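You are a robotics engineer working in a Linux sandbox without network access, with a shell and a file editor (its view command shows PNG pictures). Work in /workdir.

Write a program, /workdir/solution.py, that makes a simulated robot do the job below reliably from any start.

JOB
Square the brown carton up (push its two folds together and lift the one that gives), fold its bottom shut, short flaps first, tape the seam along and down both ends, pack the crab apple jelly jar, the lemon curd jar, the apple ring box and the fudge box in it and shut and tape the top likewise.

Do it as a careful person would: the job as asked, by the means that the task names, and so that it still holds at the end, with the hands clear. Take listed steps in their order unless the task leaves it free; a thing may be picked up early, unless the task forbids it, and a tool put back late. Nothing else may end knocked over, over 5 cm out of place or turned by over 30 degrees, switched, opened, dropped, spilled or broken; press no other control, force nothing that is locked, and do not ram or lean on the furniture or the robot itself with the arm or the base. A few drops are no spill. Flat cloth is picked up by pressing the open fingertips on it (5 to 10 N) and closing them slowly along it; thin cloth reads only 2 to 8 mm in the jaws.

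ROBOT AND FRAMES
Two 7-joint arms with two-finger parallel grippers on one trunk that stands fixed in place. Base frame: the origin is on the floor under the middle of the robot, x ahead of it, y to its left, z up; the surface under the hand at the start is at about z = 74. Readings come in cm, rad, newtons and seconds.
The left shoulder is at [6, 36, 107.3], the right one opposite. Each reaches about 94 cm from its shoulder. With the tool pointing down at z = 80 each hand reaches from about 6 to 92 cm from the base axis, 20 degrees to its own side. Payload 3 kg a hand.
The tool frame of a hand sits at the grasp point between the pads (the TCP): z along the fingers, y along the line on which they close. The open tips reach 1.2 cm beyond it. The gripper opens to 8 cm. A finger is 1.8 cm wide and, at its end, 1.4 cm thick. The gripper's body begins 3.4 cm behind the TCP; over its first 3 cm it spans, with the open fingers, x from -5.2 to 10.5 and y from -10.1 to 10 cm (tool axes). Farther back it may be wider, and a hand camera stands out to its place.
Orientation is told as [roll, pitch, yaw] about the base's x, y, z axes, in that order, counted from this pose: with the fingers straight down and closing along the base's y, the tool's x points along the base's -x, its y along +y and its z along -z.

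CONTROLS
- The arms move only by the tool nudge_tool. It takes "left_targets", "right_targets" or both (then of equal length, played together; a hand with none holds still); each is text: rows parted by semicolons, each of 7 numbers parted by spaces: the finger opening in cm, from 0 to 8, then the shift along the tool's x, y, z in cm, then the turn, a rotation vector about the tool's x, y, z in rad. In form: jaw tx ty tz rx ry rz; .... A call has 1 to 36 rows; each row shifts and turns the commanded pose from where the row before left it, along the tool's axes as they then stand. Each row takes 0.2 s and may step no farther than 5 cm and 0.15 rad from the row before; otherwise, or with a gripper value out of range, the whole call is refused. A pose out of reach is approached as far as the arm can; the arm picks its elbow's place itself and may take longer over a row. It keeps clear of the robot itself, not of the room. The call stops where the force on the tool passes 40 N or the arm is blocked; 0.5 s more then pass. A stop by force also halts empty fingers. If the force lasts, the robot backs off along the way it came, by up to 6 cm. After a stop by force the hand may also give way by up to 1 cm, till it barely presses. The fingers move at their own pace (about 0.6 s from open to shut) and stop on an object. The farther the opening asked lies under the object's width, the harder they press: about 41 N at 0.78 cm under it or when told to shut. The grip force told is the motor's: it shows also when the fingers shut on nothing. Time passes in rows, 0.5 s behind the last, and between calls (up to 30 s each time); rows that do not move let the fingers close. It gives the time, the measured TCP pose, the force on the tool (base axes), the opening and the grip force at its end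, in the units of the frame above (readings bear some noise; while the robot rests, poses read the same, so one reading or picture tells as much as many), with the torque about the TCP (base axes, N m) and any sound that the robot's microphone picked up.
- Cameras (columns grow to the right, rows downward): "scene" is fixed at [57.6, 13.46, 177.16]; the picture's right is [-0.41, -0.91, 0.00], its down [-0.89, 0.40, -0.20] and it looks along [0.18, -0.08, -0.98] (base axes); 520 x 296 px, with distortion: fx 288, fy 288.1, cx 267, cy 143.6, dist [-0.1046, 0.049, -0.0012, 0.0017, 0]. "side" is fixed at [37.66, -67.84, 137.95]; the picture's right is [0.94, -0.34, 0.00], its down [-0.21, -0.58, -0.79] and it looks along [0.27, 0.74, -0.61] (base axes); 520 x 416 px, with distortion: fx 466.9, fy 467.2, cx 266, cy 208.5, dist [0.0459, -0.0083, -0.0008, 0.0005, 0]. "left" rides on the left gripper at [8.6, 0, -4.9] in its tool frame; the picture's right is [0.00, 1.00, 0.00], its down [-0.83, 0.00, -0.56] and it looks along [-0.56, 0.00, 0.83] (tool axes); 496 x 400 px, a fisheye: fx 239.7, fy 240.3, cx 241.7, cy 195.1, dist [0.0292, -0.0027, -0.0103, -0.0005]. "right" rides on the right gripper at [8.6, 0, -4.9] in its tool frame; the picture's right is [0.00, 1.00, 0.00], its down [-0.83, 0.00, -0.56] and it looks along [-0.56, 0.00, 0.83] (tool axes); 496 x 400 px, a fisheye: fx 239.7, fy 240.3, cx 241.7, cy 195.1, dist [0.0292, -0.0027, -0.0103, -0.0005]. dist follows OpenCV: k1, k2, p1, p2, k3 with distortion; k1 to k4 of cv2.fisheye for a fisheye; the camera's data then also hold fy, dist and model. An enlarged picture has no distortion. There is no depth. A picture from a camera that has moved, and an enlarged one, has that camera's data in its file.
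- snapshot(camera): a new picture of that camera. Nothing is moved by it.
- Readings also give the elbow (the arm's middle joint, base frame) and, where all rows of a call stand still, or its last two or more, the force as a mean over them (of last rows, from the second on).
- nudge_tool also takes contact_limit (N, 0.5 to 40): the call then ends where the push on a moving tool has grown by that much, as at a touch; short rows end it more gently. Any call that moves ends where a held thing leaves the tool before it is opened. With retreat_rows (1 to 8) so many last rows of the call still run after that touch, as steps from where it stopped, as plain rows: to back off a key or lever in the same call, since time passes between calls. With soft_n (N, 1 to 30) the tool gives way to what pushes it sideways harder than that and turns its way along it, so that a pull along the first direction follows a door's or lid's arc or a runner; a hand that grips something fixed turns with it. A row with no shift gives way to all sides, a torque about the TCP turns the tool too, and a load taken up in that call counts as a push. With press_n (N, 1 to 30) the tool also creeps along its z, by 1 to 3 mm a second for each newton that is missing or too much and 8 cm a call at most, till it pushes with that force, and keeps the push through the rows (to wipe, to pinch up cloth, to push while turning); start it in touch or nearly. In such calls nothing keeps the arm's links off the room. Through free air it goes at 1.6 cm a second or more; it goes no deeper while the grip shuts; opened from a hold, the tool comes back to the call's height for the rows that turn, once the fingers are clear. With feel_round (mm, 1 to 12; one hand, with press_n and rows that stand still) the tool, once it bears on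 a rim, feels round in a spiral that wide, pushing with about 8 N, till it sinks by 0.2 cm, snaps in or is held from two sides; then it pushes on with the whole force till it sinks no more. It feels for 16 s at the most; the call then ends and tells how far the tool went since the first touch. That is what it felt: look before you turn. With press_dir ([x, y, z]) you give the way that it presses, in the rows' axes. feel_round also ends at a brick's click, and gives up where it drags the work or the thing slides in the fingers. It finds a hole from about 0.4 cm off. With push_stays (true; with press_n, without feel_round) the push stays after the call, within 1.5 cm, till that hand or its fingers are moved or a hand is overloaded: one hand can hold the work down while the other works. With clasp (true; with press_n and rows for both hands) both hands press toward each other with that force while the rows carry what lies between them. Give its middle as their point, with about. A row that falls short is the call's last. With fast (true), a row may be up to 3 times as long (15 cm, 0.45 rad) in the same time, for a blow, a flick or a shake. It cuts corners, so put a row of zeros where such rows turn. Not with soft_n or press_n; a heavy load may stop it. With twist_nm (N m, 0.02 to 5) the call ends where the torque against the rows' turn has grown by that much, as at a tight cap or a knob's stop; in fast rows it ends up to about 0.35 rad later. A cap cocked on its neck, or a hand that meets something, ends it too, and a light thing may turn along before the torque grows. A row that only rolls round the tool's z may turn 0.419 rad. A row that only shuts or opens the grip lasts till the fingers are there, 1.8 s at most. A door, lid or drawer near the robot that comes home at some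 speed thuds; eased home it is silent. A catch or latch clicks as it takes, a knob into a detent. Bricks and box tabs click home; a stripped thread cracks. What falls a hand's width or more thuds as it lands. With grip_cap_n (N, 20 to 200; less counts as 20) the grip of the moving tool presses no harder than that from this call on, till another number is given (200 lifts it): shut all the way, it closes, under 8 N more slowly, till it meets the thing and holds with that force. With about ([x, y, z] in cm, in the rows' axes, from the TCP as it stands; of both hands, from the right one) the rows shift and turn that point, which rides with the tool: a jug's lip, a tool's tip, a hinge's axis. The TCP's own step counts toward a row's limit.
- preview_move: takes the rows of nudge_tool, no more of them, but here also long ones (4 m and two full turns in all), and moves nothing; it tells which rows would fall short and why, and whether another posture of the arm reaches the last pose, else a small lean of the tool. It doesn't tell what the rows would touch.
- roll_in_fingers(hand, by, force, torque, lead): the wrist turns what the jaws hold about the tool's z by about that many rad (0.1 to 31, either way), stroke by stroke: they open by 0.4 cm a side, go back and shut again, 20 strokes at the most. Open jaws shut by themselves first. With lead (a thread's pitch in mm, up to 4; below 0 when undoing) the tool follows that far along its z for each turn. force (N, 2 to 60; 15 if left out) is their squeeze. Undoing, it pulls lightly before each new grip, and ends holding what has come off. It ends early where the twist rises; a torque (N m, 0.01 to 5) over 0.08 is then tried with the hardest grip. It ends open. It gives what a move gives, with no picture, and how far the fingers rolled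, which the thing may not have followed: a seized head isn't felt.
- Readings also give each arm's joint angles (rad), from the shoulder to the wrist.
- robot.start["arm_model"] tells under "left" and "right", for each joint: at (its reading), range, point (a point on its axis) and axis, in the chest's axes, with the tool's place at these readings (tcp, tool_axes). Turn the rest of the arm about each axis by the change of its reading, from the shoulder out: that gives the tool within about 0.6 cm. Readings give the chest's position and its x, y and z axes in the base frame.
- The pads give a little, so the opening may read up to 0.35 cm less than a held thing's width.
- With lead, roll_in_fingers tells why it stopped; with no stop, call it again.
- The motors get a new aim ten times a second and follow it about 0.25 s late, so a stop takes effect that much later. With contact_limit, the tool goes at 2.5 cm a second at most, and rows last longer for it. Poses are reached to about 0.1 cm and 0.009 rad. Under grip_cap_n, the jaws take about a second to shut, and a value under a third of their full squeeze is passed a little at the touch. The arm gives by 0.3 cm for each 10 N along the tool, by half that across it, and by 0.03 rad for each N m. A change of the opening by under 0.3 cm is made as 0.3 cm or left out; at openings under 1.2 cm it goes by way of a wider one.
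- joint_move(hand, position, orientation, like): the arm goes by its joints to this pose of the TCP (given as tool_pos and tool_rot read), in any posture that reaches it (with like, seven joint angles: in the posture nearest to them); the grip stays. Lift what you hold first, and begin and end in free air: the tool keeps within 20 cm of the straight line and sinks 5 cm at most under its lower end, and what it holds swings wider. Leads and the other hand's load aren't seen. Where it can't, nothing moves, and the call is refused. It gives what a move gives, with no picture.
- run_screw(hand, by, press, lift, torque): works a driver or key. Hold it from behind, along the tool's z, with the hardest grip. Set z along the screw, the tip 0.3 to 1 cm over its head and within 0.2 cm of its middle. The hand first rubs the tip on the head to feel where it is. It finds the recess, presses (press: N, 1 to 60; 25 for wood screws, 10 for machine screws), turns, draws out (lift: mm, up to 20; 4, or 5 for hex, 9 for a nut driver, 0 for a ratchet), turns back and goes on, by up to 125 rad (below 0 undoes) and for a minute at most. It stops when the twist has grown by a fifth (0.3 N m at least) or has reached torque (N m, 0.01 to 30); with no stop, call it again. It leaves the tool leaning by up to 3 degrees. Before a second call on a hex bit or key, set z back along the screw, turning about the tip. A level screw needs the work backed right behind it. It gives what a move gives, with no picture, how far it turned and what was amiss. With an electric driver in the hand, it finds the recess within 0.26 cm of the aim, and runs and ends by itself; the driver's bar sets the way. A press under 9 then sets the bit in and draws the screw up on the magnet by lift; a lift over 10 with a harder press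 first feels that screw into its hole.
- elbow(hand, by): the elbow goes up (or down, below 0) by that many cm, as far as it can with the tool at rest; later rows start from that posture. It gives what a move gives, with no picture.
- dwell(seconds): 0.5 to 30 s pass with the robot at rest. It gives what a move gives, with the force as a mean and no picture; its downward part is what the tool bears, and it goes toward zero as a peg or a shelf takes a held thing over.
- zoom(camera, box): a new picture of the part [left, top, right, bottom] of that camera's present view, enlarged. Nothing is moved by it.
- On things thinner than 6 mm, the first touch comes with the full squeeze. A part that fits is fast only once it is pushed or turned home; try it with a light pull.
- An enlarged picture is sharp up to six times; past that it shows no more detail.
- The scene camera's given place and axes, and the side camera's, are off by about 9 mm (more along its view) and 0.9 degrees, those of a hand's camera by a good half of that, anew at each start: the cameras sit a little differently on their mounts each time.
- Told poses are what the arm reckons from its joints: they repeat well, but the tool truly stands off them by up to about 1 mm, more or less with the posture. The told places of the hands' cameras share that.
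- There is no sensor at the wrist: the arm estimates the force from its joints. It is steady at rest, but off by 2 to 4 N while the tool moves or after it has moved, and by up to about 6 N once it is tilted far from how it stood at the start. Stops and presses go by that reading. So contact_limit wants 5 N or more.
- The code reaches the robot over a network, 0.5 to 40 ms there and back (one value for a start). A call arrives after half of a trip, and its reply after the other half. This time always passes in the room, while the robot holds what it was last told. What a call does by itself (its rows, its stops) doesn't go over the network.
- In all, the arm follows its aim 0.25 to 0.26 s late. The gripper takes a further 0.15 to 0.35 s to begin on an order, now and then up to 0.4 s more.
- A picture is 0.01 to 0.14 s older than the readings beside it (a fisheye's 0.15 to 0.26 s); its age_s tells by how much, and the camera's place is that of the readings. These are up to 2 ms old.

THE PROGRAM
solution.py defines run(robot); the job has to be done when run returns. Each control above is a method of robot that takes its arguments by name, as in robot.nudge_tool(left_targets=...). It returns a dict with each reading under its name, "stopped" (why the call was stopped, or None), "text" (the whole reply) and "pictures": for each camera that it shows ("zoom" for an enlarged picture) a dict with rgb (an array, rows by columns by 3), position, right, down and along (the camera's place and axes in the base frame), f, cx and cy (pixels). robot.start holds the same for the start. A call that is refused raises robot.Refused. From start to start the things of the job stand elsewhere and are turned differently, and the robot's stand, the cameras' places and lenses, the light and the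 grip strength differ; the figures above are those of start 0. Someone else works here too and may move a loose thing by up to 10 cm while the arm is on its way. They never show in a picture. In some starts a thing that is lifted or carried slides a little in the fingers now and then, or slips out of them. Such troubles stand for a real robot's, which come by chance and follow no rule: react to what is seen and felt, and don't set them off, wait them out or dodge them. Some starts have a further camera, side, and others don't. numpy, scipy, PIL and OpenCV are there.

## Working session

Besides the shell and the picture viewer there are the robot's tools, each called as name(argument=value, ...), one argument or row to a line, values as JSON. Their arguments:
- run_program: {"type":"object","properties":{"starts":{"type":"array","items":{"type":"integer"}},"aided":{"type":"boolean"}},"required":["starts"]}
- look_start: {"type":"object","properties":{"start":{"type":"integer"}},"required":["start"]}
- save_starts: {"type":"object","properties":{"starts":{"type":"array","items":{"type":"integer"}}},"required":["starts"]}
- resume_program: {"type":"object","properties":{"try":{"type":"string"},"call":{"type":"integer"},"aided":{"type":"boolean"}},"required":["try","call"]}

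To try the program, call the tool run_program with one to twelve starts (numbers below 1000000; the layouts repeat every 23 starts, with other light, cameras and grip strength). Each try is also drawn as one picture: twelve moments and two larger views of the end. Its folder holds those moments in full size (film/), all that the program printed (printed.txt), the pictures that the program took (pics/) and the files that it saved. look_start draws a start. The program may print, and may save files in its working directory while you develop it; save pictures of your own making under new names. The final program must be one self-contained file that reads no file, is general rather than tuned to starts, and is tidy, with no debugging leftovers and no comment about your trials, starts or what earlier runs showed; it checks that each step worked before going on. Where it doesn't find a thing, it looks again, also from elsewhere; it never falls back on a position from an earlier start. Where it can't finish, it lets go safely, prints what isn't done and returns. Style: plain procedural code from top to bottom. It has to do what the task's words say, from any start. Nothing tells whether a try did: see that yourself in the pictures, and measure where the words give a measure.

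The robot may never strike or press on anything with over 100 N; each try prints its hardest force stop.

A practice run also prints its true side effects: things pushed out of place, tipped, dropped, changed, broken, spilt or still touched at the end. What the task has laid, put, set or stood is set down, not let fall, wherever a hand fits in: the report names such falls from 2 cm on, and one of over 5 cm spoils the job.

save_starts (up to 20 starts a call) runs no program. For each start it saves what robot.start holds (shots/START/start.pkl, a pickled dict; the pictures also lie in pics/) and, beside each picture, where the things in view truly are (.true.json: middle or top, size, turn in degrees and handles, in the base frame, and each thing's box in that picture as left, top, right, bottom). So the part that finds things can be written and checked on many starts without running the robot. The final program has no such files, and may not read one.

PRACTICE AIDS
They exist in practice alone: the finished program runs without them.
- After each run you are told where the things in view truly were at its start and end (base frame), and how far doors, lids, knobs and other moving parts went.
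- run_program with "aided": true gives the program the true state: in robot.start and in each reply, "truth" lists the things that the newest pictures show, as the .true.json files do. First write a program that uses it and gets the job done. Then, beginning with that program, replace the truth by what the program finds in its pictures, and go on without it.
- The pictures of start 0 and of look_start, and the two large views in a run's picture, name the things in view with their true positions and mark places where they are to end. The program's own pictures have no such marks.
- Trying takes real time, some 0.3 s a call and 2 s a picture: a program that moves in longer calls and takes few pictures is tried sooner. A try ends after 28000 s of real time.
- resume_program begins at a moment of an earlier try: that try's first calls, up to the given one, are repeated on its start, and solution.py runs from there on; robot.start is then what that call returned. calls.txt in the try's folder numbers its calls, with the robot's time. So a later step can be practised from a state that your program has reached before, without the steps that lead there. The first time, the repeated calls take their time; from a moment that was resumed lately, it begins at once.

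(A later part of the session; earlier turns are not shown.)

```bash
cd /workdir; cat src/a_motion.py
```

```text
"""Set up a flat carton, tape its bottom, pack four goods in it and tape its top.

Things are found by fitting models of them to the pictures of the hands' cameras. After each step the robot looks again,
and repeats the step if it has not worked.
"""
import contextlib
import itertools
import math
import warnings

import cv2
import numpy as np
from scipy.ndimage import binary_fill_holes
from scipy.spatial import ConvexHull
from scipy.spatial.transform import Rotation as Rot

warnings.filterwarnings('ignore', message='Gimbal lock')

# Lengths are in cm and angles in degrees. A pose is (position, 3 x 3 matrix of the tool's axes).
HANDS = ('left', 'right')
SIDE = {'left': 1, 'right': -1}
UP = np.array([0.0, 0.0, 1.0])
DOWN = np.diag([-1.0, 1.0, -1.0])
TABLE = 74.0
TIP = 1.2                   # how far the fingertips reach beyond the TCP
FINGER = 0.88               # half of a finger's width
BODY = 3.4                  # how far behind the TCP the gripper's body begins
UNDERSIDE = np.array([[2.5, y, -BODY] for y in range(-10, 11, 5)] + [[7.3, 0, -4.7], [10.5, 0, -4.7]])     # of a hand that leans
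HAND = np.array([[x, y, -BODY] for x in (-2.5, 2.5) for y in range(-10, 11, 5)] + [[-5.2, 0, -4.3], [7.3, 0, -4.7], [10.5, 0, -4.7], [0, -4.4, TIP], [0, 4.4, TIP]])
EASY_REACH = 77.0           # up to here from its shoulder a hand takes things from straight above

# The carton. Its place is (x, y, yaw of its length); its flaps are counted from upright, inward.
LONG, SHORT, WALL, FLAP, CARD = 21.0, 15.0, 9.6, 7.5, 0.35
STEP, SLOT = 0.4, 0.3       # the short flaps are hinged so much lower; all flaps are so much narrower at each side
FLAT = 2.0                  # how far it gapes when flat
LYING, ON_FLAPS, ON_BASE = 0.0, 17.05, 9.8      # how it stands: the height of its upper hinges, if it has any

# The tape gun, in its own frame: x from the handle to the roller, y toward the roll, z up as it lies on the table.
GUN = 'tape gun'
HANDLE = 2.2                # its handle's thickness
GUN_AXIS = 2.9              # height of its middle plane as it lies
ROLL_AT, ROLLER_AT, ROLLER = np.array([13.1, 2.6, 0.0]), np.array([23.55, -3.35, 0.0]), 1.2
GRIP_AT = np.array([5.0, 0.0, 0.35])
END_AT, HANG = -3.6, 28.5   # where its handle's end is gripped, and how far it hangs down from there
GUN_TILT = 30.0             # so tilted, the hand's body rests on the handle and the gun cannot droop

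# The goods, each with the hand that takes it and its spot in the carton (along, across).
GOODS = {
    'crab apple jelly jar': dict(size=(5.0, 5.0, 6.2), colour='red', hand='left', spot=(-5.4, -4.0)),
    'lemon curd jar': dict(size=(5.0, 5.0, 6.2), colour='yellow', hand='right', spot=(4.6, 4.1)),
    'apple ring box': dict(size=(7.5, 4.0, 6.0), colour='green', hand='left', spot=(4.6, -2.8)),
    'fudge box': dict(size=(7.0, 4.5, 4.0), colour='purple', hand='right', spot=(-5.0, 2.9)),
}

S = {}                      # the robot, its newest readings, what it was last told and what it has found


class Failed(Exception):
    """A step did not work."""


# ---------------------------------------------------------------- geometry

def unit(v):
    v = np.asarray(v, float)
    return v / np.linalg.norm(v)


def sin(deg):
    return np.sin(np.radians(deg))


def cos(deg):
    return np.cos(np.radians(deg))


def rot(axis, deg):
    return Rot.from_rotvec(unit(axis) * math.radians(deg)).as_matrix()


def wrap(deg, period=360):
    return (deg + period / 2) % period - period / 2


def heading(deg):
    return np.array([cos(deg), sin(deg), 0.0])


def bearing(v):
    return math.degrees(math.atan2(v[1], v[0]))


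def down(yaw):
    return rot(UP, yaw) @ DOWN


def frame(z, y):
    z = unit(z)
    y = unit(np.asarray(y, float) - z * (np.asarray(y, float) @ z))
    return np.column_stack([np.cross(y, z), y, z])


def at(place, a, b, z):
    """The point a along and b across a place (x, y, yaw), z above the table."""
    return np.array([place[0], place[1], TABLE + z]) + a * heading(place[2]) + b * heading(place[2] + 90)


def shoulder(hand):
    return np.array([6.0, 36.0 * SIDE[hand], 107.3])


# ---------------------------------------------------------------- moving the arms

def call(control, **arguments):
    try:
        S['now'] = getattr(S['robot'], control)(**arguments)
    except S['robot'].Refused as refusal:
        raise Failed('the robot refused: %s' % refusal)
    S['heard'] += ' '.join(line for line in S['now']['text'].split('\n') if 'heard' in line)
    return S['now']


def pose(hand):
    now = S['now']
    return np.array(now[hand + '_tool_pos'], float), Rot.from_euler('xyz', now[hand + '_tool_rot']).as_matrix() @ DOWN


def force(hand):
    return np.array(S['now'][hand + '_contact_force'], float)


def gap(hand):
    return S['now'][hand + '_finger_gap']


def holds(hand):
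    return S['jaw'][hand] == 0 and gap(hand) > 1.5


def wait(seconds):
    call('dwell', seconds=seconds)


def setup(robot):
    S.update(robot=robot, heard='', at={}, put_back={}, fallen=set(), size={name: good['size'] for name, good in GOODS.items()})
    wait(0.5)
    S['cmd'] = {h: pose(h) for h in HANDS}
    S['jaw'] = {h: 8.0 for h in HANDS}


def rows(hand, poses):
    p0, r0 = S['cmd'][hand]
    out = []
    for p, r in poses:
        out.append('%.2f %.4f %.4f %.4f %.5f %.5f %.5f' % (
            S['jaw'][hand], *(r0.T @ (p - p0)), *Rot.from_matrix(r0.T @ r).as_rotvec()))
        p0, r0 = p, r
    return '; '.join(out)


def follow(paths, step=4.0, turn=0.14, jaw=None, **options):
    """Play the hands' paths (equally long lists of poses) together, in rows of at most step cm and turn rad."""
    for hand in paths:
        if jaw is not None:
            S['jaw'][hand] = jaw
    dense = {h: [] for h in paths}
    last = {h: S['cmd'][h] for h in paths}
    for goals in zip(*paths.values()):
        goal = dict(zip(paths, goals))
        spin = {h: Rot.from_matrix(last[h][1].T @ goal[h][1]).as_rotvec() for h in paths}
        n = math.ceil(max(max(np.linalg.norm(goal[h][0] - last[h][0]) / step, np.linalg.norm(spin[h]) / turn, 0.5)
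                          for h in paths) - 1e-6)
        for h in paths:
            dense[h] += [(last[h][0] + (goal[h][0] - last[h][0]) * k / n,
                          last[h][1] @ Rot.from_rotvec(spin[h] * k / n).as_matrix()) for k in range(1, n + 1)]
        last = goal
    for i in range(0, len(dense[hand]), 36):
        part = {h: dense[h][i:i + 36] for h in paths}
        reply = call('nudge_tool', **{h + '_targets': rows(h, part[h]) for h in paths}, **options)
        short = [line for line in reply['text'].split('\n') if 'short' in line]
        for h in paths:
            off = np.linalg.norm(pose(h)[0] - part[h][-1][0]) > 2.0
            S['cmd'][h] = pose(h) if reply['stopped'] or short or off else part[h][-1]
        if reply['stopped'] and 'contact_limit' in options:
            break
        if reply['stopped'] or short:
            raise Failed('a move did not finish: %s' % (reply['stopped'] or short[0]))
    return reply


def go(hand, *poses, **options):
    return follow({hand: poses or [S['cmd'][hand]]}, **options)


def approach(paths, step=1.0):
    """Play paths on which the hands should meet nothing, and stop at once if they do."""
    if follow(paths, step=step, contact_limit=12)['stopped']:
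        raise Failed('a hand met something on its way')


def both(poses, values, **options):
    """Move both hands through poses(side, value) for each of the values."""
    return follow({h: [poses(SIDE[h], v) for v in values] for h in HANDS}, **options)


def shifted(hand, by):
    p, r = S['cmd'][hand]
    return p + by, r


def lean_and_yaw(hand, p, r):
    """Split an orientation into a lean and the yaw by which the wrist gets there."""
    axis = np.cross(-UP, r[:, 2])
    lean = axis / (np.linalg.norm(axis) + 1e-12) * math.acos(np.clip(-r[2, 2], -1, 1))
    yaw = bearing(-(Rot.from_rotvec(-lean).as_matrix() @ r)[:, 0])
    middle = bearing(p - shoulder(hand)) - 57 * SIDE[hand]
    return lean, middle + wrap(yaw - middle)


def arc(hand, goal, n=8):
    """A straight path to a pose on which the wrist turns the way that it has room for."""
    start = S['cmd'][hand]
    (lean0, yaw0), (lean1, yaw1) = lean_and_yaw(hand, *start), lean_and_yaw(hand, *goal)
    return [(start[0] + (goal[0] - start[0]) * t,
             Rot.from_rotvec(lean0 + (lean1 - lean0) * t).as_matrix() @ down(yaw0 + (yaw1 - yaw0) * t))
            for t in np.arange(1, n + 1) / n]


def stretch(hand, p, r):
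    """By how much a pose asks for more than the arm's easy length from shoulder to wrist."""
    out = p - 20.7 * r[:, 2] - shoulder(hand)
    return max(0.0, math.hypot(out @ r[:, 2], np.linalg.norm(np.cross(out, r[:, 2])) - 8.5) - 70.5)


def within_reach(hand, p, r):
    return p - 1.1 * stretch(hand, p, r) * heading(bearing(p - 20.7 * r[:, 2] - shoulder(hand))), r


def travel(goals, height, **options):
    """Take the hands up to a height over the table, across, and down to their goals."""
    def high(p, r):
        return np.array([p[0], p[1], max(p[2], TABLE + height)]), r

    n = math.ceil(max(abs(lean_and_yaw(h, *g)[1] - lean_and_yaw(h, *S['cmd'][h])[1]) for h, g in goals.items()) / 48 + 0.01)
    paths = {}
    for hand, goal in goals.items():
        start = S['cmd'][hand]
        S['cmd'][hand] = high(*start)
        paths[hand] = [within_reach(hand, *via) for via in [high(*start)] + arc(hand, high(*goal), n)] + [goal]
        S['cmd'][hand] = start
    return follow(paths, **options)


def bear_down(hand, poses, newtons):
    """Step through the poses until the hand bears on something with a force."""
    free = force(hand)[2]
    for goal in poses:
        go(hand, goal, step=0.8)
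        if force(hand)[2] - free > newtons:
            return
    raise Failed('the %s hand meets nothing to bear on' % hand)


def rest(*hands, swing=1.1):
    """Take hands out of the way. With more swing an arm keeps its elbow out from here on, which leaves room for the other."""
    goals = {h: (np.array([56.0, 30.0 * SIDE[h], TABLE + 32]), down(-30 * SIDE[h])) for h in hands or HANDS}
    posture = np.array([0.07 - swing, -0.11 - 0.13 * swing, swing, 2.23, 0.24 * swing, 1.05, -0.4 - 0.19 * swing])
    travel(goals, 30)
    for hand, (p, r) in goals.items():
        for part in (1.0, 0.5, 1.0, 0.3, 1.0):
            joints = np.array(S['now'][hand + '_joint angles'])
            if abs(posture - joints).max() > 0.2:
                with contextlib.suppress(Failed):
                    call('joint_move', hand=hand, position=p.tolist(), orientation=Rot.from_matrix(r @ DOWN).as_euler('xyz').tolist(),
                         like=(joints + part * (posture - joints)).tolist())
                S['cmd'][hand] = pose(hand)


def back_off():
    """Lift both hands off whatever they bear on. A hand that carries something keeps it."""
    for hand in HANDS:
        try:
            p, r = S['cmd'][hand] = pose(hand)
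            if not holds(hand):
                go(hand, jaw=min(8.0, gap(hand) + 2))
                p = p - 2.5 * r[:, 2]
            go(hand, (p, r), within_reach(hand, p + UP * np.clip(TABLE + 30 - p[2], 3, 14), r), step=1.5)
        except Failed as trouble:
            print('The %s hand is not clear: %s' % (hand, trouble))


def attempt(action, *arguments):
    """Tell whether an action ran to its end; if not, the hands back off."""
    try:
        action(*arguments)
    except Failed as trouble:
        print('Trouble: %s' % trouble)
        back_off()
        return False
    return True


def tries(failure, count=3):
    yield from range(count)
    raise Failed(failure)
```

```bash
cd /workdir; sed -n 1,380p src/c_steps.py
```

```text
# ---------------------------------------------------------------- looking at the carton

def top_of(q, hinge):
    return hinge + FLAP * cos(min(np.abs(q[4:]))) if hinge else 1 + SHORT * sin(q[3])


def eyes(place, top):
    """Both cameras on a carton, so that between them they see both ends and both sides."""
    target, height = at(place, 0, 0, top / 2), 26 + 0.6 * top
    return {h: within_reach(h, *view_pose(at(place, 0, 0, height) + away, target))
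            for h, away in (('left', 28 * heading(np.interp(place[2], [45, 80], [72, 88]))), ('right', 26 * heading(-126)))}


def see(*guesses):
    """Look at the carton. Each guess is its numbers and how it stands; the one that fits best is given, fitted."""
    for higher in tries('the carton is not to be made out'):
        if higher:
            views = look_round(3 * higher)
            middle = densest(views, [coloured(v, 'brown') & over_table(v, 6) for v in views], 6, 16)[0]
            fits = [(*find_carton(views, [*middle, q[2] + turn, *q[3:]], hinge), hinge) for q, hinge in guesses for turn in (0, -45, 45)]
            q, _, hinge = max(fits, key=lambda fit: fit[1])
            guesses = [(q, hinge), *guesses]
        top = max(top_of(*guess) for guess in guesses)
        travel(eyes(guesses[0][0], top), top + 7)
        S['views'] = look()
        q, merit, hinge = max(((*find_carton(S['views'], *guess), guess[1]) for guess in guesses), key=lambda fit: fit[1])
        if merit > 0.33:
            S['carton'] = q
            return q, hinge


def see_again(hinge, *guesses):
    return see(*[(guess, hinge) for guess in guesses])[0]


def with_flaps(q, shorts=None, longs=None):
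    q = np.array([*q, 0, 0, 0, 0, 0][:8], float)
    if shorts is not None:
        q[[4, 6]] = shorts
    if longs is not None:
        q[[5, 7]] = longs
    return q


def near(place, goal, distance, turn):
    return math.dist(place[:2], goal[:2]) < distance and abs(place[2] - goal[2]) < turn


def station(name):
    """Where the carton is worked on: within reach of both arms and well on the table."""
    return np.array([np.clip(S['table'][0] + 9.5, 67.5, 69), *{'flat': (-19, 90), 'roll': (-11, 90), 'work': (-1, 40)}[name]])


# ---------------------------------------------------------------- the goods

def survey():
    """Find the table and all that is on it. Gives the flat carton."""
    for higher in tries('the flat carton is not to be found'):
        views = look_round(3 * higher)
        find_table(views)
        flat, merit = calibrate(views)
        if merit > 0.3:
            find_table(views)
            for name in (GUN, *GOODS):
                locate(name, views)
            return flat


def leaning(yaw, lean):
    return rot(heading(yaw - 90), lean) @ down(yaw)


def lean_of(r):
    return round(math.degrees(math.acos(min(1.0, -r[2, 2]))))


def room_for(name, p, r, across):
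    """How far the fingers round a good, and the hand's low parts, stay from the gun and the other goods; 3 cm is plenty."""
    solids = lying_gun(S['at'][GUN]) + [good_model(S['at'][other], S['size'][other])[0] for other in GOODS if other != name]
    outlines = [cv2.convexHull(np.float32(solid.reshape(-1, 3)[:, :2])) for solid in solids]
    points = p + np.vstack([UNDERSIDE, [[0, across / 2 + 2, TIP], [0, -across / 2 - 2, TIP]]]) @ r.T
    return min(3.0, *(-cv2.pointPolygonTest(outline, (x, y), True) for outline in outlines for x, y, z in points if z < TABLE + 6.6))


def best_grip(name, depth):
    """The hand's pose on a good's top edge, and the width between its fingers.

    A good that is far off is taken by its near end with a leaning hand. The fingers may stand askew to it, since it turns as they shut."""
    hand, where, (length, width, height) = GOODS[name]['hand'], S['at'][name], S['size'][name]
    out = bearing(at(where, 0, 0, 0) - shoulder(hand))
    turn = wrap(where[2] - out, 180)
    if length == width:
        ways = [(out + turn, 0, width, 0, abs(turn + 15 * SIDE[hand]) / 100) for turn in range(-90, 91, 10)]
    else:
        ways = [(out + turn, -np.sign(turn) * skew, width, length / 2 - 1.4, skew / 20) for skew in (0, 10, 20, 30)]
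        ways.append((out + wrap(turn + 90, 180), 0, length, width / 2 - 1.4, 3 + 1 / (8 - length)))
    grips = []
    for (yaw, skew, across, back, risk), lean in itertools.product(ways, range(0, 43, 6)):
        r = leaning(yaw + skew, lean)
        p = at([*where[:2], yaw], -back * min(lean / 18, 1), 0, height - (1.8 if length > width == height else depth))
        if (p + UNDERSIDE @ r.T)[:, 2].min() > TABLE + 1.6:
            grips.append((room_for(name, p, r, across) - risk - lean / 30 - 6 * max(0.0, stretch(hand, p, r) - 1), p, r, across))
    return max(grips, key=lambda grip: grip[0])[1:]


def pick(name, depth):
    """Look at a good from close by and take it."""
    hand = GOODS[name]['hand']
    for _ in tries('the %s is not where it was seen' % name, 6):
        if name in S['fallen']:
            if math.dist(S['at'][name][:2], locate(name, look_at(hand, S['at'][name], 27))[:2]) < 12:
                S['fallen'].remove(name)
            continue
        p, r, across = best_grip(name, depth)
        travel({hand: (p + 8 * UP, r)}, 21, jaw=8 if lean_of(r) else min(8.0, across + 2.5))
        locate(name, look(hand))
        p, r, across = best_grip(name, depth)
        if math.dist(p + 8 * UP, pose(hand)[0]) < 2.5:
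            break
    go(hand, (p + 4 * UP, r), jaw=8 if lean_of(r) else min(8.0, across + 2.5))
    S['fallen'].add(name)
    approach({hand: [(p, r)]})
    go(hand, jaw=0, grip_cap_n=20)
    log('shut on %s %s lean %.0f yaw %.0f' % (name, across, lean_of(r), bearing(r[:, 1]) - 90))
    if abs(gap(hand) - across) > 0.8:
        go(hand, jaw=8)
        raise Failed('the %s is not between the fingers' % name)
    S['put_back'][hand] = p, r
    go(hand, (p + 3 * UP, r), step=1.5)
    log('picked ' + name)
    return p, r


def carry(name, spot, yaws, height, floor=0.0, lowest=0.0):
    """Set a good down on a spot, with the hand at one of the yaws. It comes over at a height, and the TCP goes no lower than lowest."""
    def above(z):
        return at([*spot, yaw], -back, 0, z), leaning(yaw, lean_of(r))

    hand = GOODS[name]['hand']
    p, r = pick(name, np.clip(floor + S['size'][name][2] - lowest, 0, 0.7))
    grip, back, across = floor + p[2] - TABLE, math.dist(p[:2], S['at'][name][:2]), gap(hand)
    yaw = max(yaws, key=lambda y: room_for(name, at([*spot, y], -back, 0, grip), leaning(y, lean_of(r)), across) - abs(y) / 100)
    end = max(grip + 0.1, lowest)
    travel({hand: above(grip + height)}, grip + height, step=3)
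    approach({hand: [above(end + 2.5)]}, step=1.5)
    go(hand, above(end), step=0.5, contact_limit=14)
    log('put %s %s %s' % (name, S['now']['stopped'], np.round(pose(hand)[0] - above(grip)[0], 2)))
    if not holds(hand) or pose(hand)[0][2] > TABLE + end + 1.8:
        raise Failed('the %s did not come down where it should' % name)
    go(hand, jaw=min(8.0, across + 1.1))
    go(hand, above(end + 4), above(grip + height + 2), step=2)
    S['at'][name] = np.array([*spot, yaw])
    S['fallen'].remove(name)


def put_back(hand, height=26):
    """Set what a hand holds down where it was taken from."""
    if holds(hand):
        p, r = S['put_back'][hand]
        travel({hand: (p + 7 * UP, r)}, height)
        go(hand, (p + 2.5 * UP, r), step=1.5)
        go(hand, (p, r), step=0.5, contact_limit=10)
        go(hand, jaw=min(8.0, gap(hand) + 3.5))
        go(hand, (p + 14 * UP, r))


def zone(place, half_length, half_width, shift=0.0):
    return [at(place, shift + a * half_length, b * half_width, 0)[:2] for a in (1, -1) for b in (1, -1)]


def park(name, others, *zones):
    """See that a good stands within easy reach, and clear of the work, the gun, the other goods and the zones."""
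    hand, free = GOODS[name]['hand'], np.ones(GRID.shape[:2], np.uint8)
    for corners in (*zones, zone(station('roll'), 33, 12), zone(S['at'][GUN], 6, 10.5, 2), *(zone(S['at'][n], 6.5, 6.5) for n in others)):
        cv2.fillConvexPoly(free, cv2.convexHull(np.int32(np.rint(corners - GRID[0, 0, :2])[:, ::-1])), 0)
    room = np.minimum(cv2.distanceTransform(free, cv2.DIST_L2, 5) - 4.5,
                      EASY_REACH - 1 - np.linalg.norm((GRID - shoulder(hand))[..., :2], axis=2))
    way = np.linalg.norm(GRID[..., :2] - S['at'][name][:2], axis=2)
    if room.flat[way.argmin()] < 0:
        merit = np.minimum(np.minimum(room, S['room'] - 6), 1.5) - way / 100 - 9 * (GRID[..., 1] * SIDE[hand] < 0)
        spot = GRID.reshape(-1, 3)[merit.argmax(), :2]
        print('park', name, np.array(spot), merit.max().round(1))  # DEV
        for _ in tries('the %s cannot be moved out of the way' % name, 5):
            if attempt(carry, name, spot, range(-60, 61, 20), 8):
                return
            put_back(hand)


def clear_table(flat):
    """Move those goods aside that stand where the carton or the hands will be."""
    names = sorted(GOODS, key=lambda name: S['at'][name][0])
    for n, name in enumerate(names):
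        park(name, names[:n], zone(flat, 19, 13) + zone(station('flat'), 19, 13))


def pack(name, q):
    """The hand is longer than the carton leaves room for, so it goes down only until its body is at the end wall's top."""
    hand = GOODS[name]['hand']
    for _ in tries('the %s does not get into the carton' % name, 5):
        rest()
        if math.dist(S['at'][name][:2], shoulder(hand)[:2]) > EASY_REACH + 1.5:
            park(name, [other for other in GOODS if other != name])
        spot, yaw = at(q, *GOODS[name]['spot'], 0), q[2] - 90 * SIDE[hand]
        if not attempt(carry, name, spot[:2], [yaw], 15, 2 * CARD, ON_BASE - STEP - BODY):
            put_back(hand)
        travel({hand: (spot + 25 * UP, down(yaw))}, 25)
        views = look(hand)
        q = see_again(ON_BASE, q)
        if is_packed(name, views, q):
            return q


# ---------------------------------------------------------------- squaring and moving the carton

def drag(place, goal, top, half):
    """Slide the shut or flat carton to another place with the fingertips of both hands on its top."""
    def hands(side, q):
        lean = 20 if side < 0 and half < 12 else 0
        r = rot(heading(q[2] + 90), -lean) @ down(q[2] + 90 + side * 90)
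        return at(q[:3], side * half, 0, top + FINGER * sin(lean) + q[3]) - TIP * r[:, 2], r

    place = place[:3]
    travel({h: hands(SIDE[h], [*place, 9.0]) for h in HANDS}, top + 12, jaw=7)
    approach({h: [hands(SIDE[h], [*place, 2.0])] for h in HANDS})
    both(hands, [[*place, 0.3], [*place, -0.25]], step=0.6)
    log('pressing')
    both(hands, [[*(place + (goal - place) * t), -0.25] for t in np.linspace(0, 1, 9)], step=1.2, turn=0.06)
    both(hands, [[*goal, 1.0], [*goal, 6.0]], step=2)


def carry_by_flap(place, goal, hinge):
    """Slide the open carton to another place by one of its upright long flaps."""
    def hold(q, z):
        return at(q, 0, -SHORT / 2 - CARD / 2, hinge + FLAP + z), down(q[2])

    place = place[:3]
    rest()
    travel({'right': hold(place, 3)}, hinge + FLAP + 5, jaw=4)
    approach({'right': [hold(place, -1.5)]})
    go('right', jaw=0, grip_cap_n=20)
    go('right', *[hold(place + (goal - place) * t, -1.3) for t in np.linspace(0, 1, 7)], step=1.0, turn=0.06)
    go('right', hold(goal, -1.5))
    go('right', jaw=4)
    go('right', hold(goal, 5))


def open_up(q):
    """The left fingers stop the fold that stays down; the right ones push the other fold in and carry it up and over."""
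    along = heading(q[2])
    low_fold = at(q, LONG / 2 + SHORT / 2 * cos(q[3]), 0, 0)

    def stop(angle, push, lift=0.0):
        lean = np.interp(angle, [30, 65], [0, 20])
        z = 0.3 + 2 * FINGER * sin(lean)
        heights, behind = np.array([z, z + 5.5 * cos(lean) + 4.32 * sin(lean)]), np.array([0, 4.32 * cos(lean) - 5.5 * sin(lean)])
        wall = min(0, *(((heights - CARD) * cos(angle) - CARD) / sin(angle) - behind)) if angle > 45 else 0
        r = rot(np.cross(along, UP), -lean) @ down(q[2] - 180)
        return low_fold - (wall + push) * along + (z + lift) * UP - r @ [-FINGER, 0, TIP], r

    def lift_fold(angle, push, bear=0.0, lift=0.0):
        wall = UP * sin(angle) - along * cos(angle)
        fold = low_fold + 0.37 * UP - LONG * along + SHORT * wall
        r = down(q[2])
        return fold + push * unit(low_fold + CARD * UP - fold) - bear * wall + lift * UP - r @ [-FINGER, 0, TIP], r

    def hands(side, angle):
        push = np.interp(angle, [8, 20, 34], [1.5, 0.7, 0.2])
        return stop(angle, push) if side > 0 else lift_fold(angle, push, np.interp(angle, [30, 70, 80, 92], [0, 0.2, 0.2, 0.55]))

    start = q[3]
    travel({'left': stop(start, -1.5, 1.2), 'right': lift_fold(start, -1.5, lift=1.5)}, 10 + SHORT * sin(start), jaw=6)
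    follow({'left': [stop(start, -1.5), hands(1, start)], 'right': [lift_fold(start, -1.5), hands(-1, start)]}, step=0.3)
    log('preloaded')
    both(hands, [*np.arange(start + 2, 91, 2), 92], step=1.0)
    log('opened')
    go('left', shifted('left', 2 * along), step=0.5)
    go('left', shifted('left', along + 8 * UP), shifted('left', 14 * along + 20 * UP))
    go('right', *[lift_fold(angle, 0.2, 0.5) for angle in range(94, 135, 2)], step=1.0)
    log('over')
    wait(4)
    go('right', *[lift_fold(angle, 0.2, np.interp(angle, [90, 120], [0, 0.4])) for angle in range(132, 89, -2)], step=1.0)
    go('right', shifted('right', 2 * UP), step=0.5)
    go('right', shifted('right', 5 * UP))


def square_up(q):
    q = see_again(LYING, q)
    for _ in tries('the carton does not open', 5):
        if q[3] < 20 and not near(q, station('flat'), 3, 6):
            attempt(drag, q, station('flat'), 0.95, 14)
            q = see_again(LYING, [*station('flat'), FLAT], q)
        else:
            attempt(open_up, q)
            q = see_again(LYING, [*at(q, SHORT / 2 * cos(q[3]), 0, 0)[:2], q[2], 88], q)
            if abs(q[3] - 90) < 9:
                return q


def clasp_pose(place, side, height, roll, apart):
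    """Fingertips toward an end wall; the hand is rolled about the carton's length and its wrist is kept off the table."""
    along, lean = heading(place[2]), -12 * cos(roll)
    r = rot(along, roll) @ frame(-side * along, np.cross(-side * along, UP)) @ rot([0, 1, 0], lean)
    return at(place, side * (LONG / 2 + CARD + apart + FINGER * abs(sin(lean))), 0, height) - TIP * r[:, 2], r


def roll_over(place, goal, first, last, start, end):
    """Clasp the end walls at a height, roll the hands from first to last, and set the carton down with the clasp at the end height."""
    def hands(side, q):
        return clasp_pose(q[0], side, *q[1:])

    place, free, squeeze = place[:3], 19.0, -0.7
    rest(swing=0.1)
    travel({h: hands(SIDE[h], (place, free, -90, 4)) for h in HANDS}, 30, jaw=5)
    both(hands, [(place, free, roll, 4) for roll in np.linspace(-90, first, 4)])
    approach({h: [hands(SIDE[h], (place, start + 1, first, 3)), hands(SIDE[h], (place, start, first, 1))] for h in HANDS})
    both(hands, [(place, start, first, squeeze)], step=0.4)
    log('clasped')
    if (force('left') - force('right')) @ heading(place[2]) < 12:
        raise Failed('the carton is not between the hands')
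    both(hands, [(place, 16.5, first, squeeze)], step=1.5)
    both(hands, [(place + (goal - place) * t, 16.5, first + (last - first) * t, squeeze) for t in np.linspace(0, 1, 37)[1:]], turn=0.1)
    log('rolled')
    both(hands, [(goal, end + 1, last, squeeze)], step=1.5)
    both(hands, [(goal, end, last, squeeze), (goal, end, last, 0.6)], step=0.35)
    both(hands, [(goal, end + 0.5, last, 3), (goal, free, last, 4)] + [(goal, free, roll, 4) for roll in np.linspace(last, -90, 5)])


def bring_to_work(q, hinge):
    for _ in tries('the carton cannot be moved to where it is worked on'):
        attempt(carry_by_flap, q, station('work'), hinge)
        q = see_again(hinge, [*station('work'), *q[3:]], q)
        if near(q, station('work'), 2, 7):
            return q


def stand_up(q):
    """Stand the carton on its top flaps, so that its bottom is up."""
    for _ in tries('the carton cannot be stood up'):
        attempt(roll_over, q, station('roll') + [2, 0, 0], -30, 60, 10.0, ON_FLAPS - WALL / 2)
        q, hinge = see((with_flaps(station('roll')), ON_FLAPS), (q, LYING))
        if hinge == ON_FLAPS:
            return bring_to_work(q, hinge)


def turn_over(q):
    for _ in tries('the carton cannot be turned over', 5):
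        if not near(q, station('roll'), 3, 10):
            attempt(drag, q, station('roll'), ON_FLAPS + 0.45, 9)
            q = see_again(ON_FLAPS, [*station('roll'), *q[3:]], q)
        else:
            attempt(roll_over, q, station('roll'), -160, 20, 10.2, 7.3)
            q, hinge = see((with_flaps(station('roll')), ON_BASE), (q, ON_FLAPS))
            if hinge == ON_BASE:
                return bring_to_work(q, hinge)


# ---------------------------------------------------------------- the flaps

def short_flap_pose(place, hinge, side, angle, radius, off=0.0):
    """The outside of one open finger on a short flap, so far from its hinge; the hand stays between the long flaps."""
    end = [*place[:2], place[2] + 90 - side * 90]
    r = rot(heading(end[2]), -25) @ down(end[2] + 95 + side * 5)
    a = LONG / 2 - radius * sin(angle) + (CARD + off) * cos(angle)
    z = hinge - STEP + radius * cos(angle) + (CARD + off) * sin(angle)
    return at(end, a, -2.0, z) - r @ [-FINGER, np.interp(angle, [90, 100], [5.4, 4.0]), TIP], r


def fold_shorts(q, hinge, most):
    def hands(side, angle):
        return short_flap_pose(q, hinge, side, angle, np.interp(angle, [60, 100], [6.0, 4.3]))

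    start = min(q[4], q[6])
    rest()
    travel({h: short_flap_pose(q, hinge, SIDE[h], start, 6.0, 2.0) for h in HANDS}, hinge + FLAP + 5, jaw=8)
    both(hands, np.linspace(start, most, 30), step=0.7)
    wait(12)
    log('shorts down')
    both(hands, np.arange(most, 50, -8), step=1.0)
    follow({h: [shifted(h, 2 * SIDE[h] * heading(q[2]) + 3 * UP), shifted(h, 3 * SIDE[h] * heading(q[2]) + 9 * UP)] for h in HANDS})
```

```bash
cd /workdir; sed -n 380,760p src/c_steps.py; cat src/main.py
```

```text
def long_flap_tool(place, side, lean):
    return rot(heading(place[2]), -side * lean) @ down(place[2] - side * 90)


def on_long_edge(place, hinge, side, angle, off, along):
    """The ends of the leaning fingers on a long flap's free edge, which folds it without tipping the carton."""
    r = long_flap_tool(place, side, np.interp(angle, [10, 40], [25, 35]))
    edge = at(place, along, side * (SHORT / 2 - FLAP * sin(angle) + CARD * cos(angle)), hinge + FLAP * cos(angle) + CARD * sin(angle))
    return edge + 0.2 * r[:, 0] - (TIP + off) * r[:, 2], r


def on_long_face(place, hinge, side, angle, radius, off, along, lean=35):
    r = long_flap_tool(place, side, lean)
    normal = side * heading(place[2] + 90) * cos(angle) + UP * sin(angle)
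    spot = at(place, along, side * (SHORT / 2 - radius * sin(angle)), hinge + radius * cos(angle))
    return spot + (CARD + off + FINGER * abs(r[:, 0] @ normal)) * normal - TIP * r[:, 2], r


def fold_long(hand, q, hinge):
    side = SIDE[hand]
    start, along = min(q[6 - side], 40), 2.0 if side > 0 else 0.0
    travel({hand: on_long_edge(q, hinge, side, start, 2.0, along)}, hinge + FLAP + 5, jaw=4)
    go(hand, *[on_long_edge(q, hinge, side, angle, -0.1, along) for angle in np.arange(start, 43, 2)],
       *[on_long_face(q, hinge, side, angle, np.interp(angle, [50, 90], [6.3, 4.2]), np.interp(angle, [60, 90], [0, -0.55]), along)
         for angle in range(50, 91, 4)], step=0.6)


def fold_longs(q, hinge):
    """One hand holds both short flaps down until the first long flap lies on them."""
    def hold(z):
        r = rot(heading(q[2]), 12) @ down(q[2] + 90)
        return at(q, 0, -3.1, hinge + z + FINGER * sin(12)) - TIP * r[:, 2], r

    rest()
    travel({'right': hold(5.5)}, hinge + FLAP + 5, jaw=8)
    go('right', hold(-0.15), step=0.6)
    log('held')
    fold_long('left', q, hinge)
    log('left long')
    go('right', hold(2), hold(9), step=1.5)
    fold_long('right', q, hinge)
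    wait(10)
    log('right long')
    follow({h: [shifted(h, 7 * UP)] for h in HANDS}, step=1.0)


def shut(q, hinge):
    """Fold the upper flaps in, the short ones first. They spring back part of the way until they are taped."""
    for _ in tries('the flaps do not stay folded', 6):
        if min(q[4], q[6]) < 45:
            attempt(fold_shorts, q, hinge, 120 if hinge == ON_FLAPS else 108)
            q = see_again(hinge, with_flaps(q, shorts=60), q)
        else:
            attempt(fold_longs, q, hinge)
            q = see_again(hinge, with_flaps(q, 88, 45), q)
            if min(q[5], q[7]) > 28 and min(q[4], q[6]) > 78:
                return q


def flap_root(place, hinge, long, side):
    """The middle of a flap's hinge, and the yaw in which the flap opens."""
    yaw = place[2] + (90 if long else 0) + (0 if side > 0 else 180)
    return at([*place[:2], yaw], (SHORT if long else LONG) / 2, 0, hinge if long else hinge - STEP), yaw


def inside_flap(place, long, side, angle, off=0.0):
    """A fingertip on the inner face of a flap that is opened outward by an angle."""
    root, yaw = flap_root(place, ON_BASE, long, side)
    out = heading(yaw)
    r = rot(np.cross(UP, out), np.interp(angle, [10, 70], [20, 0] if long else [0, -15] if side > 0 else [20, -15])) @ down(yaw + 180)
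    normal = UP * sin(angle) - out * cos(angle)
    return root + 5.5 * (out * sin(angle) + UP * cos(angle)) + (off + FINGER * abs(r[:, 0] @ normal)) * normal - TIP * r[:, 2], r


def splay(q, long):
    def hands(side, angle):
        return inside_flap(q, long, side, angle)

    travel({h: inside_flap(q, long, SIDE[h], 0, 1.2) for h in HANDS}, ON_BASE + FLAP + 4, jaw=4)
    both(hands, np.arange(0, 126, 5), step=0.8)
    wait(3)
    both(hands, np.arange(125, 50, -10), step=1.2)
    follow({h: [shifted(h, 7 * UP)] for h in HANDS})


def outside_flap(place, long, side, angle, off=0.0):
    """The side of the shut fingers against the edge of a flap that hangs outward, or their tip on its outer face."""
    root, yaw = flap_root(place, ON_BASE, long, side)
    out, along = heading(yaw), heading(yaw + 90)
    lean = np.interp(angle, [-35, 25], [0, 35 if long else 12])
    swing = np.interp(angle, [-50, -10], [15, 0]) * np.sign(along @ (root - shoulder('left' if side > 0 else 'right')))
    r = rot(along, lean) @ rot(out, swing) @ down(yaw + 180)
    radial, normal = UP * cos(angle) - out * sin(angle), UP * sin(angle) + out * cos(angle)
    sunk = r[:, 2] if angle + lean < 0 else -radial
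    return root + FLAP * radial + CARD * normal + 1.7 * sunk + (FINGER + off) * r[:, 0] - TIP * r[:, 2], r


def raise_flaps(q, long):
    def hands(side, angle):
        return outside_flap(q, long, side, angle)

    start, most = min(q[4 + long], q[6 + long]), 14 if long else 12
    travel({h: outside_flap(q, long, SIDE[h], start, 1.2) for h in HANDS}, ON_BASE + FLAP + 4, jaw=0)
    both(hands, np.linspace(start, most, 21), step=0.8)
    both(hands, np.linspace(most, -25, 5), step=1.2)
    follow({h: [shifted(h, 5 * UP)] for h in HANDS})


def open_top(q):
    """Bend the top flaps far out, since the hands are wider than the carton."""
    for _ in tries('the top flaps do not stay open'):
        for long in (0, 1):
            if max(q[4 + long], q[6 + long]) > -55:
                attempt(splay, q, long)
        q = see_again(ON_BASE, with_flaps(q, -71, -71), q)
        if max(q[4:]) < -55:
            return q


def raise_top(q):
    for _ in tries('the top flaps do not stay up'):
        for long in (0, 1):
            if min(q[4 + long], q[6 + long]) < -22:
                attempt(raise_flaps, q, long)
        q = see_again(ON_BASE, with_flaps(q, -11, -11), q)
        if min(q[4:]) > -22:
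            return q


# ---------------------------------------------------------------- the tape

GUN_IN_HAND = np.array([[cos(GUN_TILT), 0, sin(GUN_TILT)], [0, -1, 0], [sin(GUN_TILT), 0, -cos(GUN_TILT)]])
EDGE = 1.1                  # the carton's top edges are as good as rounded by so much
STRAIGHT, BOW = LONG / 2 + CARD - EDGE, (ROLLER + EDGE) * math.pi / 2     # the roller's way to an edge, and round it
TAIL = 5.3                  # how far the tape goes down the ends
GAP_PER_TWIST = 0.035       # each degree by which the handle twists in the grip parts the fingers by so much

# The handle's lean along that way. The roller is drawn over the near edge and led over the far one: pushed end-on, it jams.
LEANS = ((-14.5, -12.5, -11.2, -9.75, 2.5, 8.3, 10.6, 12.0, 13.4), (-16, -8, 12, 38, 38, -20, -20, 20, 58))
PUSHES = ((2.5, 6.0, 9.6, 10.4, 12.6, 13.6), (11, 9, 9, 4, 4, 16))


def gun_grip(place, lift):
    return at(place, GRIP_AT[0], 0, GUN_AXIS + GRIP_AT[2] + lift), rot(UP, place[2]) @ GUN_IN_HAND.T


def see_gun():
    """Look at the gun from close by. Gives its place if it lies on its plate."""
    for _ in tries('the tape gun is not where it was seen', 5):
        if GUN in S['fallen']:
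            return None
        travel({'left': gun_grip(S['at'][GUN], 20)}, 26, jaw=6)
        place = locate(GUN, look('left'))
        if math.dist(gun_grip(place, 20)[0], pose('left')[0]) < 3 and GUN not in S['fallen']:
            return place


def take_gun(place):
    """Grip the handle. The gun's home is where it is first taken, whether or not it slips out later."""
    go('left', gun_grip(place, 6))
    S['put_back']['left'] = gun_grip(S.setdefault('gun home', place), 0)
    S['fallen'].add(GUN)
    approach({'left': [gun_grip(place, 0)]})
    go('left', jaw=0, grip_cap_n=200)
    if abs(gap('left') - HANDLE) > 0.25:
        go('left', jaw=6)
        raise Failed('the handle is not between the fingers')
    S['roller'], S['gun gap'] = ROLLER_AT - GRIP_AT, gap('left')


def end_grip(hand, gun, q, hinge):
    """The hand's pose on the end of a fallen gun's handle, and its distance from the carton."""
    def room(r):
        points = (end + HAND @ r.T - at(q, 0, 0, 0)) @ np.transpose(footing(q)[1])
        return (abs(points) - [LONG / 2, SHORT / 2, top_of(q, hinge)]).max(axis=1).min()

    origin, (x, y, z) = gun_frame(gun)
    end, jaws = origin + END_AT * x, y if abs(y[2]) < 0.8 else z
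    easy = heading(bearing(end - shoulder(hand)) - 57 * SIDE[hand])
    r = max((frame(jaws[2] * jaws - UP, side * jaws) for side in (1, -1)), key=lambda r: min(room(r), 2.5) - 0.3 * r[:, 0] @ easy)
    return end, r, room(r)


def right_gun(hand, gun, p, r, place, height):
    """Lift a fallen gun by its handle's end, so that it swings down between the fingers, and lay it on its plate at a place.

    If it can only be gripped across the other way, it is first stood on its roll with the handle up."""
    def laying(angle, behind):
        lean = np.interp(angle, [20, 70], [0, 50])
        spot = at(place, END_AT - behind + 1.25 * HANG * (1 - cos(angle)), 0, HANG * sin(angle) + GUN_AXIS * cos(angle))
        return within_reach(hand, spot, frame(sin(lean) * heading(place[2]) - cos(lean) * UP, sides.sum() * heading(place[2] + 90)))

    sides, upright = gun_frame(gun)[1][1:] @ r[:, 1], down(lean_and_yaw(hand, p, r)[1])
    last = 0 if abs(sides[0]) > 0.5 else 38
    travel({hand: (p - 7 * r[:, 2], r)}, 32, jaw=6)
    approach({hand: [(p, r)]})
    go(hand, jaw=0, grip_cap_n=20)
    log('end grip')
    if not holds(hand):
        raise Failed('the handle is not between the fingers')
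    S['put_back'][hand] = laying(last + 2, 0)
    go(hand, within_reach(hand, at([*p[:2], 0], 0, 0, height + HANG), upright), step=1.5)
    glog('hanging', place, 0)
    travel({hand: laying(80, 5)}, height + HANG, step=2.5, turn=0.1)
    glog('tilted', place, 0)
    go(hand, *[laying(angle, 5) for angle in np.linspace(80, last + 7, 12)], laying(last + 7, 0), step=1.5)
    go(hand, laying(last, 0), step=0.5, contact_limit=10)
    glog('laid', place, 0)
    go(hand, jaw=6)
    go(hand, shifted(hand, 12 * UP))
    S['at'][GUN] = place


def fetch_gun(gun, home, hinge):
    """Bring a fallen gun a step nearer home. The right hand passes it to the left; the carton makes way."""
    q = see_again(hinge, S['carton'], with_flaps(S['carton'], 90, 90))
    hand = min(HANDS, key=lambda h: max(1.0, stretch(h, *end_grip(h, gun, q, hinge)[:2])))
    p, r, room = end_grip(hand, gun, q, hinge)
    print('fetch', hand, 'room %.1f stretch %.1f' % (room, stretch(hand, p, r)))  # DEV
    if stretch(hand, p, r) > 2:
        raise Failed('the tape gun is out of reach')
    aside = station('roll') + [0, -4 if p[1] > q[1] and hand == 'left' else 23, 0]
    rest()
    if (room < 1.5 or hand == 'right') and p[2] < TABLE + hinge and not near(q, aside, 3, 10):
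        drag(q, aside, hinge + 0.45, 9)
        see_again(hinge, [*aside, *q[3:]], q)
    elif hand == 'left':
        right_gun(hand, gun, p, r, home, 4 + (top_of(q, hinge) if min(p[1], gun[1] + 15 * sin(gun[2])) < q[1] + 12 else 6))
    else:
        right_gun(hand, gun, p, r, station('roll') + [-5, -5, -100], 4 + max(gun[3], 6))


def return_gun(hinge):
    """Put the gun back, from wherever it may have fallen."""
    home = S.get('gun home', S['at'][GUN])
    for _ in tries('the tape gun cannot be put back', 12):
        if holds('left') and attempt(put_back, 'left', hinge + 12):
            S['at'][GUN] = home
            S['fallen'].discard(GUN)
        attempt(put_back, 'right')
        rest('right')
        if holds('left'):
            continue
        if GUN in S['fallen']:
            last = S['at'][GUN]
            gun = locate(GUN, look_at('left' if last[1] > -20 else 'right', last, 38))
            if gun_frame(gun)[1][2, 2] > 0.97 and gun[3] < 4.5 and near(gun, home, 10, 25):
                S['at'][GUN] = gun[:3]
                S['fallen'].remove(GUN)
                rest('left', swing=0.1)
            elif math.dist(gun[:2], last[:2]) < 12:
                attempt(fetch_gun, gun, home, hinge)
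        elif (gun := see_gun()) is not None:
            if near(gun, home, 2.5, 12):
                return S.pop('gun home', None)
            attempt(take_gun, gun)


def gun_pose(place, roller, lean, push):
    """The hand's pose with the roller at a point and the handle leaning ahead, set off so that the roller pushes with a force."""
    ahead = heading(place[2])
    x, y = -UP * cos(lean) - ahead * sin(lean), UP * sin(lean) - ahead * cos(lean)
    gun = np.column_stack([x, y, np.cross(x, y)])
    arm, r = gun @ S['roller'], gun @ GUN_IN_HAND.T
    give = 0.025 * push + 0.015 * r[:, 2] * (r[:, 2] @ push) + 0.0003 * np.cross(np.cross(arm, push), arm)
    return roller - arm + give, r


def on_seam(place, hinge, s, push, off=0.0, lean=None):
    """The gun with its roller s cm along the seam from the middle, round the edges and down the ends."""
    bend = np.clip((abs(s) - STRAIGHT) / BOW, 0, 1) * 90
    normal = np.sign(s) * heading(place[2]) * sin(bend) + UP * cos(bend)
    inside = at(place, np.clip(s, -STRAIGHT, STRAIGHT), 0, hinge + CARD - 0.05 - EDGE - max(0.0, abs(s) - STRAIGHT - BOW))
    return gun_pose(place, inside + (EDGE + ROLLER + off) * normal, lean or np.interp(s, *LEANS), -push * normal)


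def touch_down(q, hinge, s, lean):
    """Lower the roller until it bears on the flaps, which tells how far it stands out of the hand."""
    go('left', on_seam(q, hinge, s, 0, 1.0, lean), step=1.0)
    bear_down('left', [on_seam(q, hinge, s, 0, off, lean) for off in np.arange(0.2, -1.5, -0.2)], 6)
    p, r = pose('left')
    roller = p + r @ GUN_IN_HAND @ S['roller']
    S['roller'] = S['roller'] + [(roller[2] - (TABLE + hinge + CARD - 0.05 + ROLLER)) / cos(lean), 0, 0]
    log('touch %s' % S['roller'])


def hold_down(q, hinge):
    """The right hand holds both long flaps down at the near end."""
    def holder(z):
        r = rot(heading(q[2] + 90), -20) @ down(q[2])
        return at(q, -8.5, 0, hinge + z) - r @ [FINGER, 0, TIP], r

    travel({'right': holder(8)}, hinge + FLAP + 4, jaw=8)
    go('right', holder(1.5), step=0.6)
    go('right', jaw=4.5)
    go('right', holder(0.05), step=0.5)
    log('holder')


def tack(q, hinge):
    """A short piece of tape in the far half keeps the long flaps down, which frees the hand that holds them."""
    touch_down(q, hinge, 3, 20)
    go('left', *[on_seam(q, hinge, s, 12, lean=np.interp(s, [3, 5], [20, 35])) for s in np.arange(3.5, 7.6, 0.5)], turn=0.05)
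    log('tack')
    go('left', shifted('left', 13 * UP), step=1.5)
    go('right', shifted('right', 2 * UP), shifted('right', 8 * UP), step=2)
    log('let go')


def lay_strip(q, hinge):
    """One strip up the near end, along the seam and down the far end, while the other hand steadies the carton."""
    def steady(off):
        return on_long_face(q, hinge, -1, 90, 1.8, off, -2.0, lean=38)

    def roll(first, last):
        way = np.linspace(first, last, round((last - first) * 2.5) + 1)[1:]
        S['heard'] = ''
        go('left', *[on_seam(q, hinge, s, np.interp(s, *PUSHES)) for s in way], turn=0.05)
        return 'snap' not in S['heard']

    end = STRAIGHT + BOW - EDGE + TAIL
    travel({'right': steady(2)}, hinge + 8, jaw=8)
    bear_down('right', [steady(off) for off in np.arange(-0.4, -1.5, -0.2)], 9)
    log('steady')
    go('left', *[on_seam(q, hinge, s, 0, off, LEANS[1][0]) for s, off in ((-9, 5), (-12, 3), (-end, 2))], step=3, turn=0.1)
    go('left', on_seam(q, hinge, -end, 11), step=0.4)
    glog('near wall', q, hinge)
    roll(-end, 1.2 - end)
    whole = roll(1.2 - end, 12.0)
    glog('corner', q, hinge)
    twist = np.clip((gap('left') - S['gun gap']) / GAP_PER_TWIST, 0, 5)
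    S['roller'] = rot(UP, -twist) @ S['roller']
    whole &= roll(12.0, end - 2.2)
    roll(end - 2.2, end)
    glog('far %.1f' % twist, q, hinge)
    go('left', on_seam(q, hinge, end, 6, lean=40), turn=0.04)
    glog('cut', q, hinge)
    S['whole'] = whole
    go('left', shifted('left', 3 * heading(q[2])), shifted('left', 3 * heading(q[2]) + 20 * UP), step=2)
    go('right', steady(5), step=2)


def tape(q, hinge):
    rest('left', swing=0.1)
    rest('right')
    if see_gun() is None:
        raise Failed('the tape gun does not lie on its plate')
    take_gun(S['at'][GUN])
    loose = min(q[5], q[7]) < 86
    if loose:
        hold_down(q, hinge)
    go('left', shifted('left', 3 * UP), step=1.0)
    travel({'left': on_seam(q, hinge, 3, 0, 4, 20)}, hinge + 12, step=3.5, turn=0.12)
    if loose:
        tack(q, hinge)
    lay_strip(q, hinge)


def seal(q, hinge):
    S['whole'] = False
    for _ in tries('the tape does not run along the seam and down both ends', 6):
        if not near(q, station('work'), 2.5, 8):
            attempt(drag, q, station('work'), hinge + 0.45, 9)
            q = see_again(hinge, [*station('work'), *q[3:]], q)
        attempt(tape, q, hinge)
        returned = attempt(return_gun, hinge)
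        rest('left')
        q = see_again(hinge, with_flaps(S['carton'], 90, 90), S['carton'])
        if S['whole'] and min(q[4:]) > 80 and is_taped(S['views'], q, hinge):
            return q
        if not returned:
            raise Failed('the tape gun is not at hand')
        if min(q[5], q[7]) < 28:
            q = shut(q, hinge)


# ---------------------------------------------------------------- the job

def run(robot):
    setup(robot)
    to_do = ['square the carton up', 'fold its bottom shut', 'tape its bottom', *('pack the ' + name for name in GOODS),
             'fold its top shut', 'tape its top']
    try:
        q = survey()
        clear_table(q)
        q = square_up(q)
        to_do.pop(0)
        q = shut(stand_up(q), ON_FLAPS)
        to_do.pop(0)
        q = seal(q, ON_FLAPS)
        to_do.pop(0)
        q = open_top(turn_over(q))
        for name in GOODS:
            q = pack(name, q)
            to_do.pop(0)
        q = shut(raise_top(q), ON_BASE)
        to_do.pop(0)
        seal(q, ON_BASE)
        to_do.pop(0)
    except Exception as trouble:
        print('Stopped: %s.' % trouble)
        back_off()
        for hand in HANDS:
            attempt(put_back, hand)
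    attempt(rest)
    if 'gun home' in S:
        to_do.append('put the tape gun back')
    print('Not done: %s.' % ', '.join(to_do) if to_do else 'The carton is packed and taped.')
```

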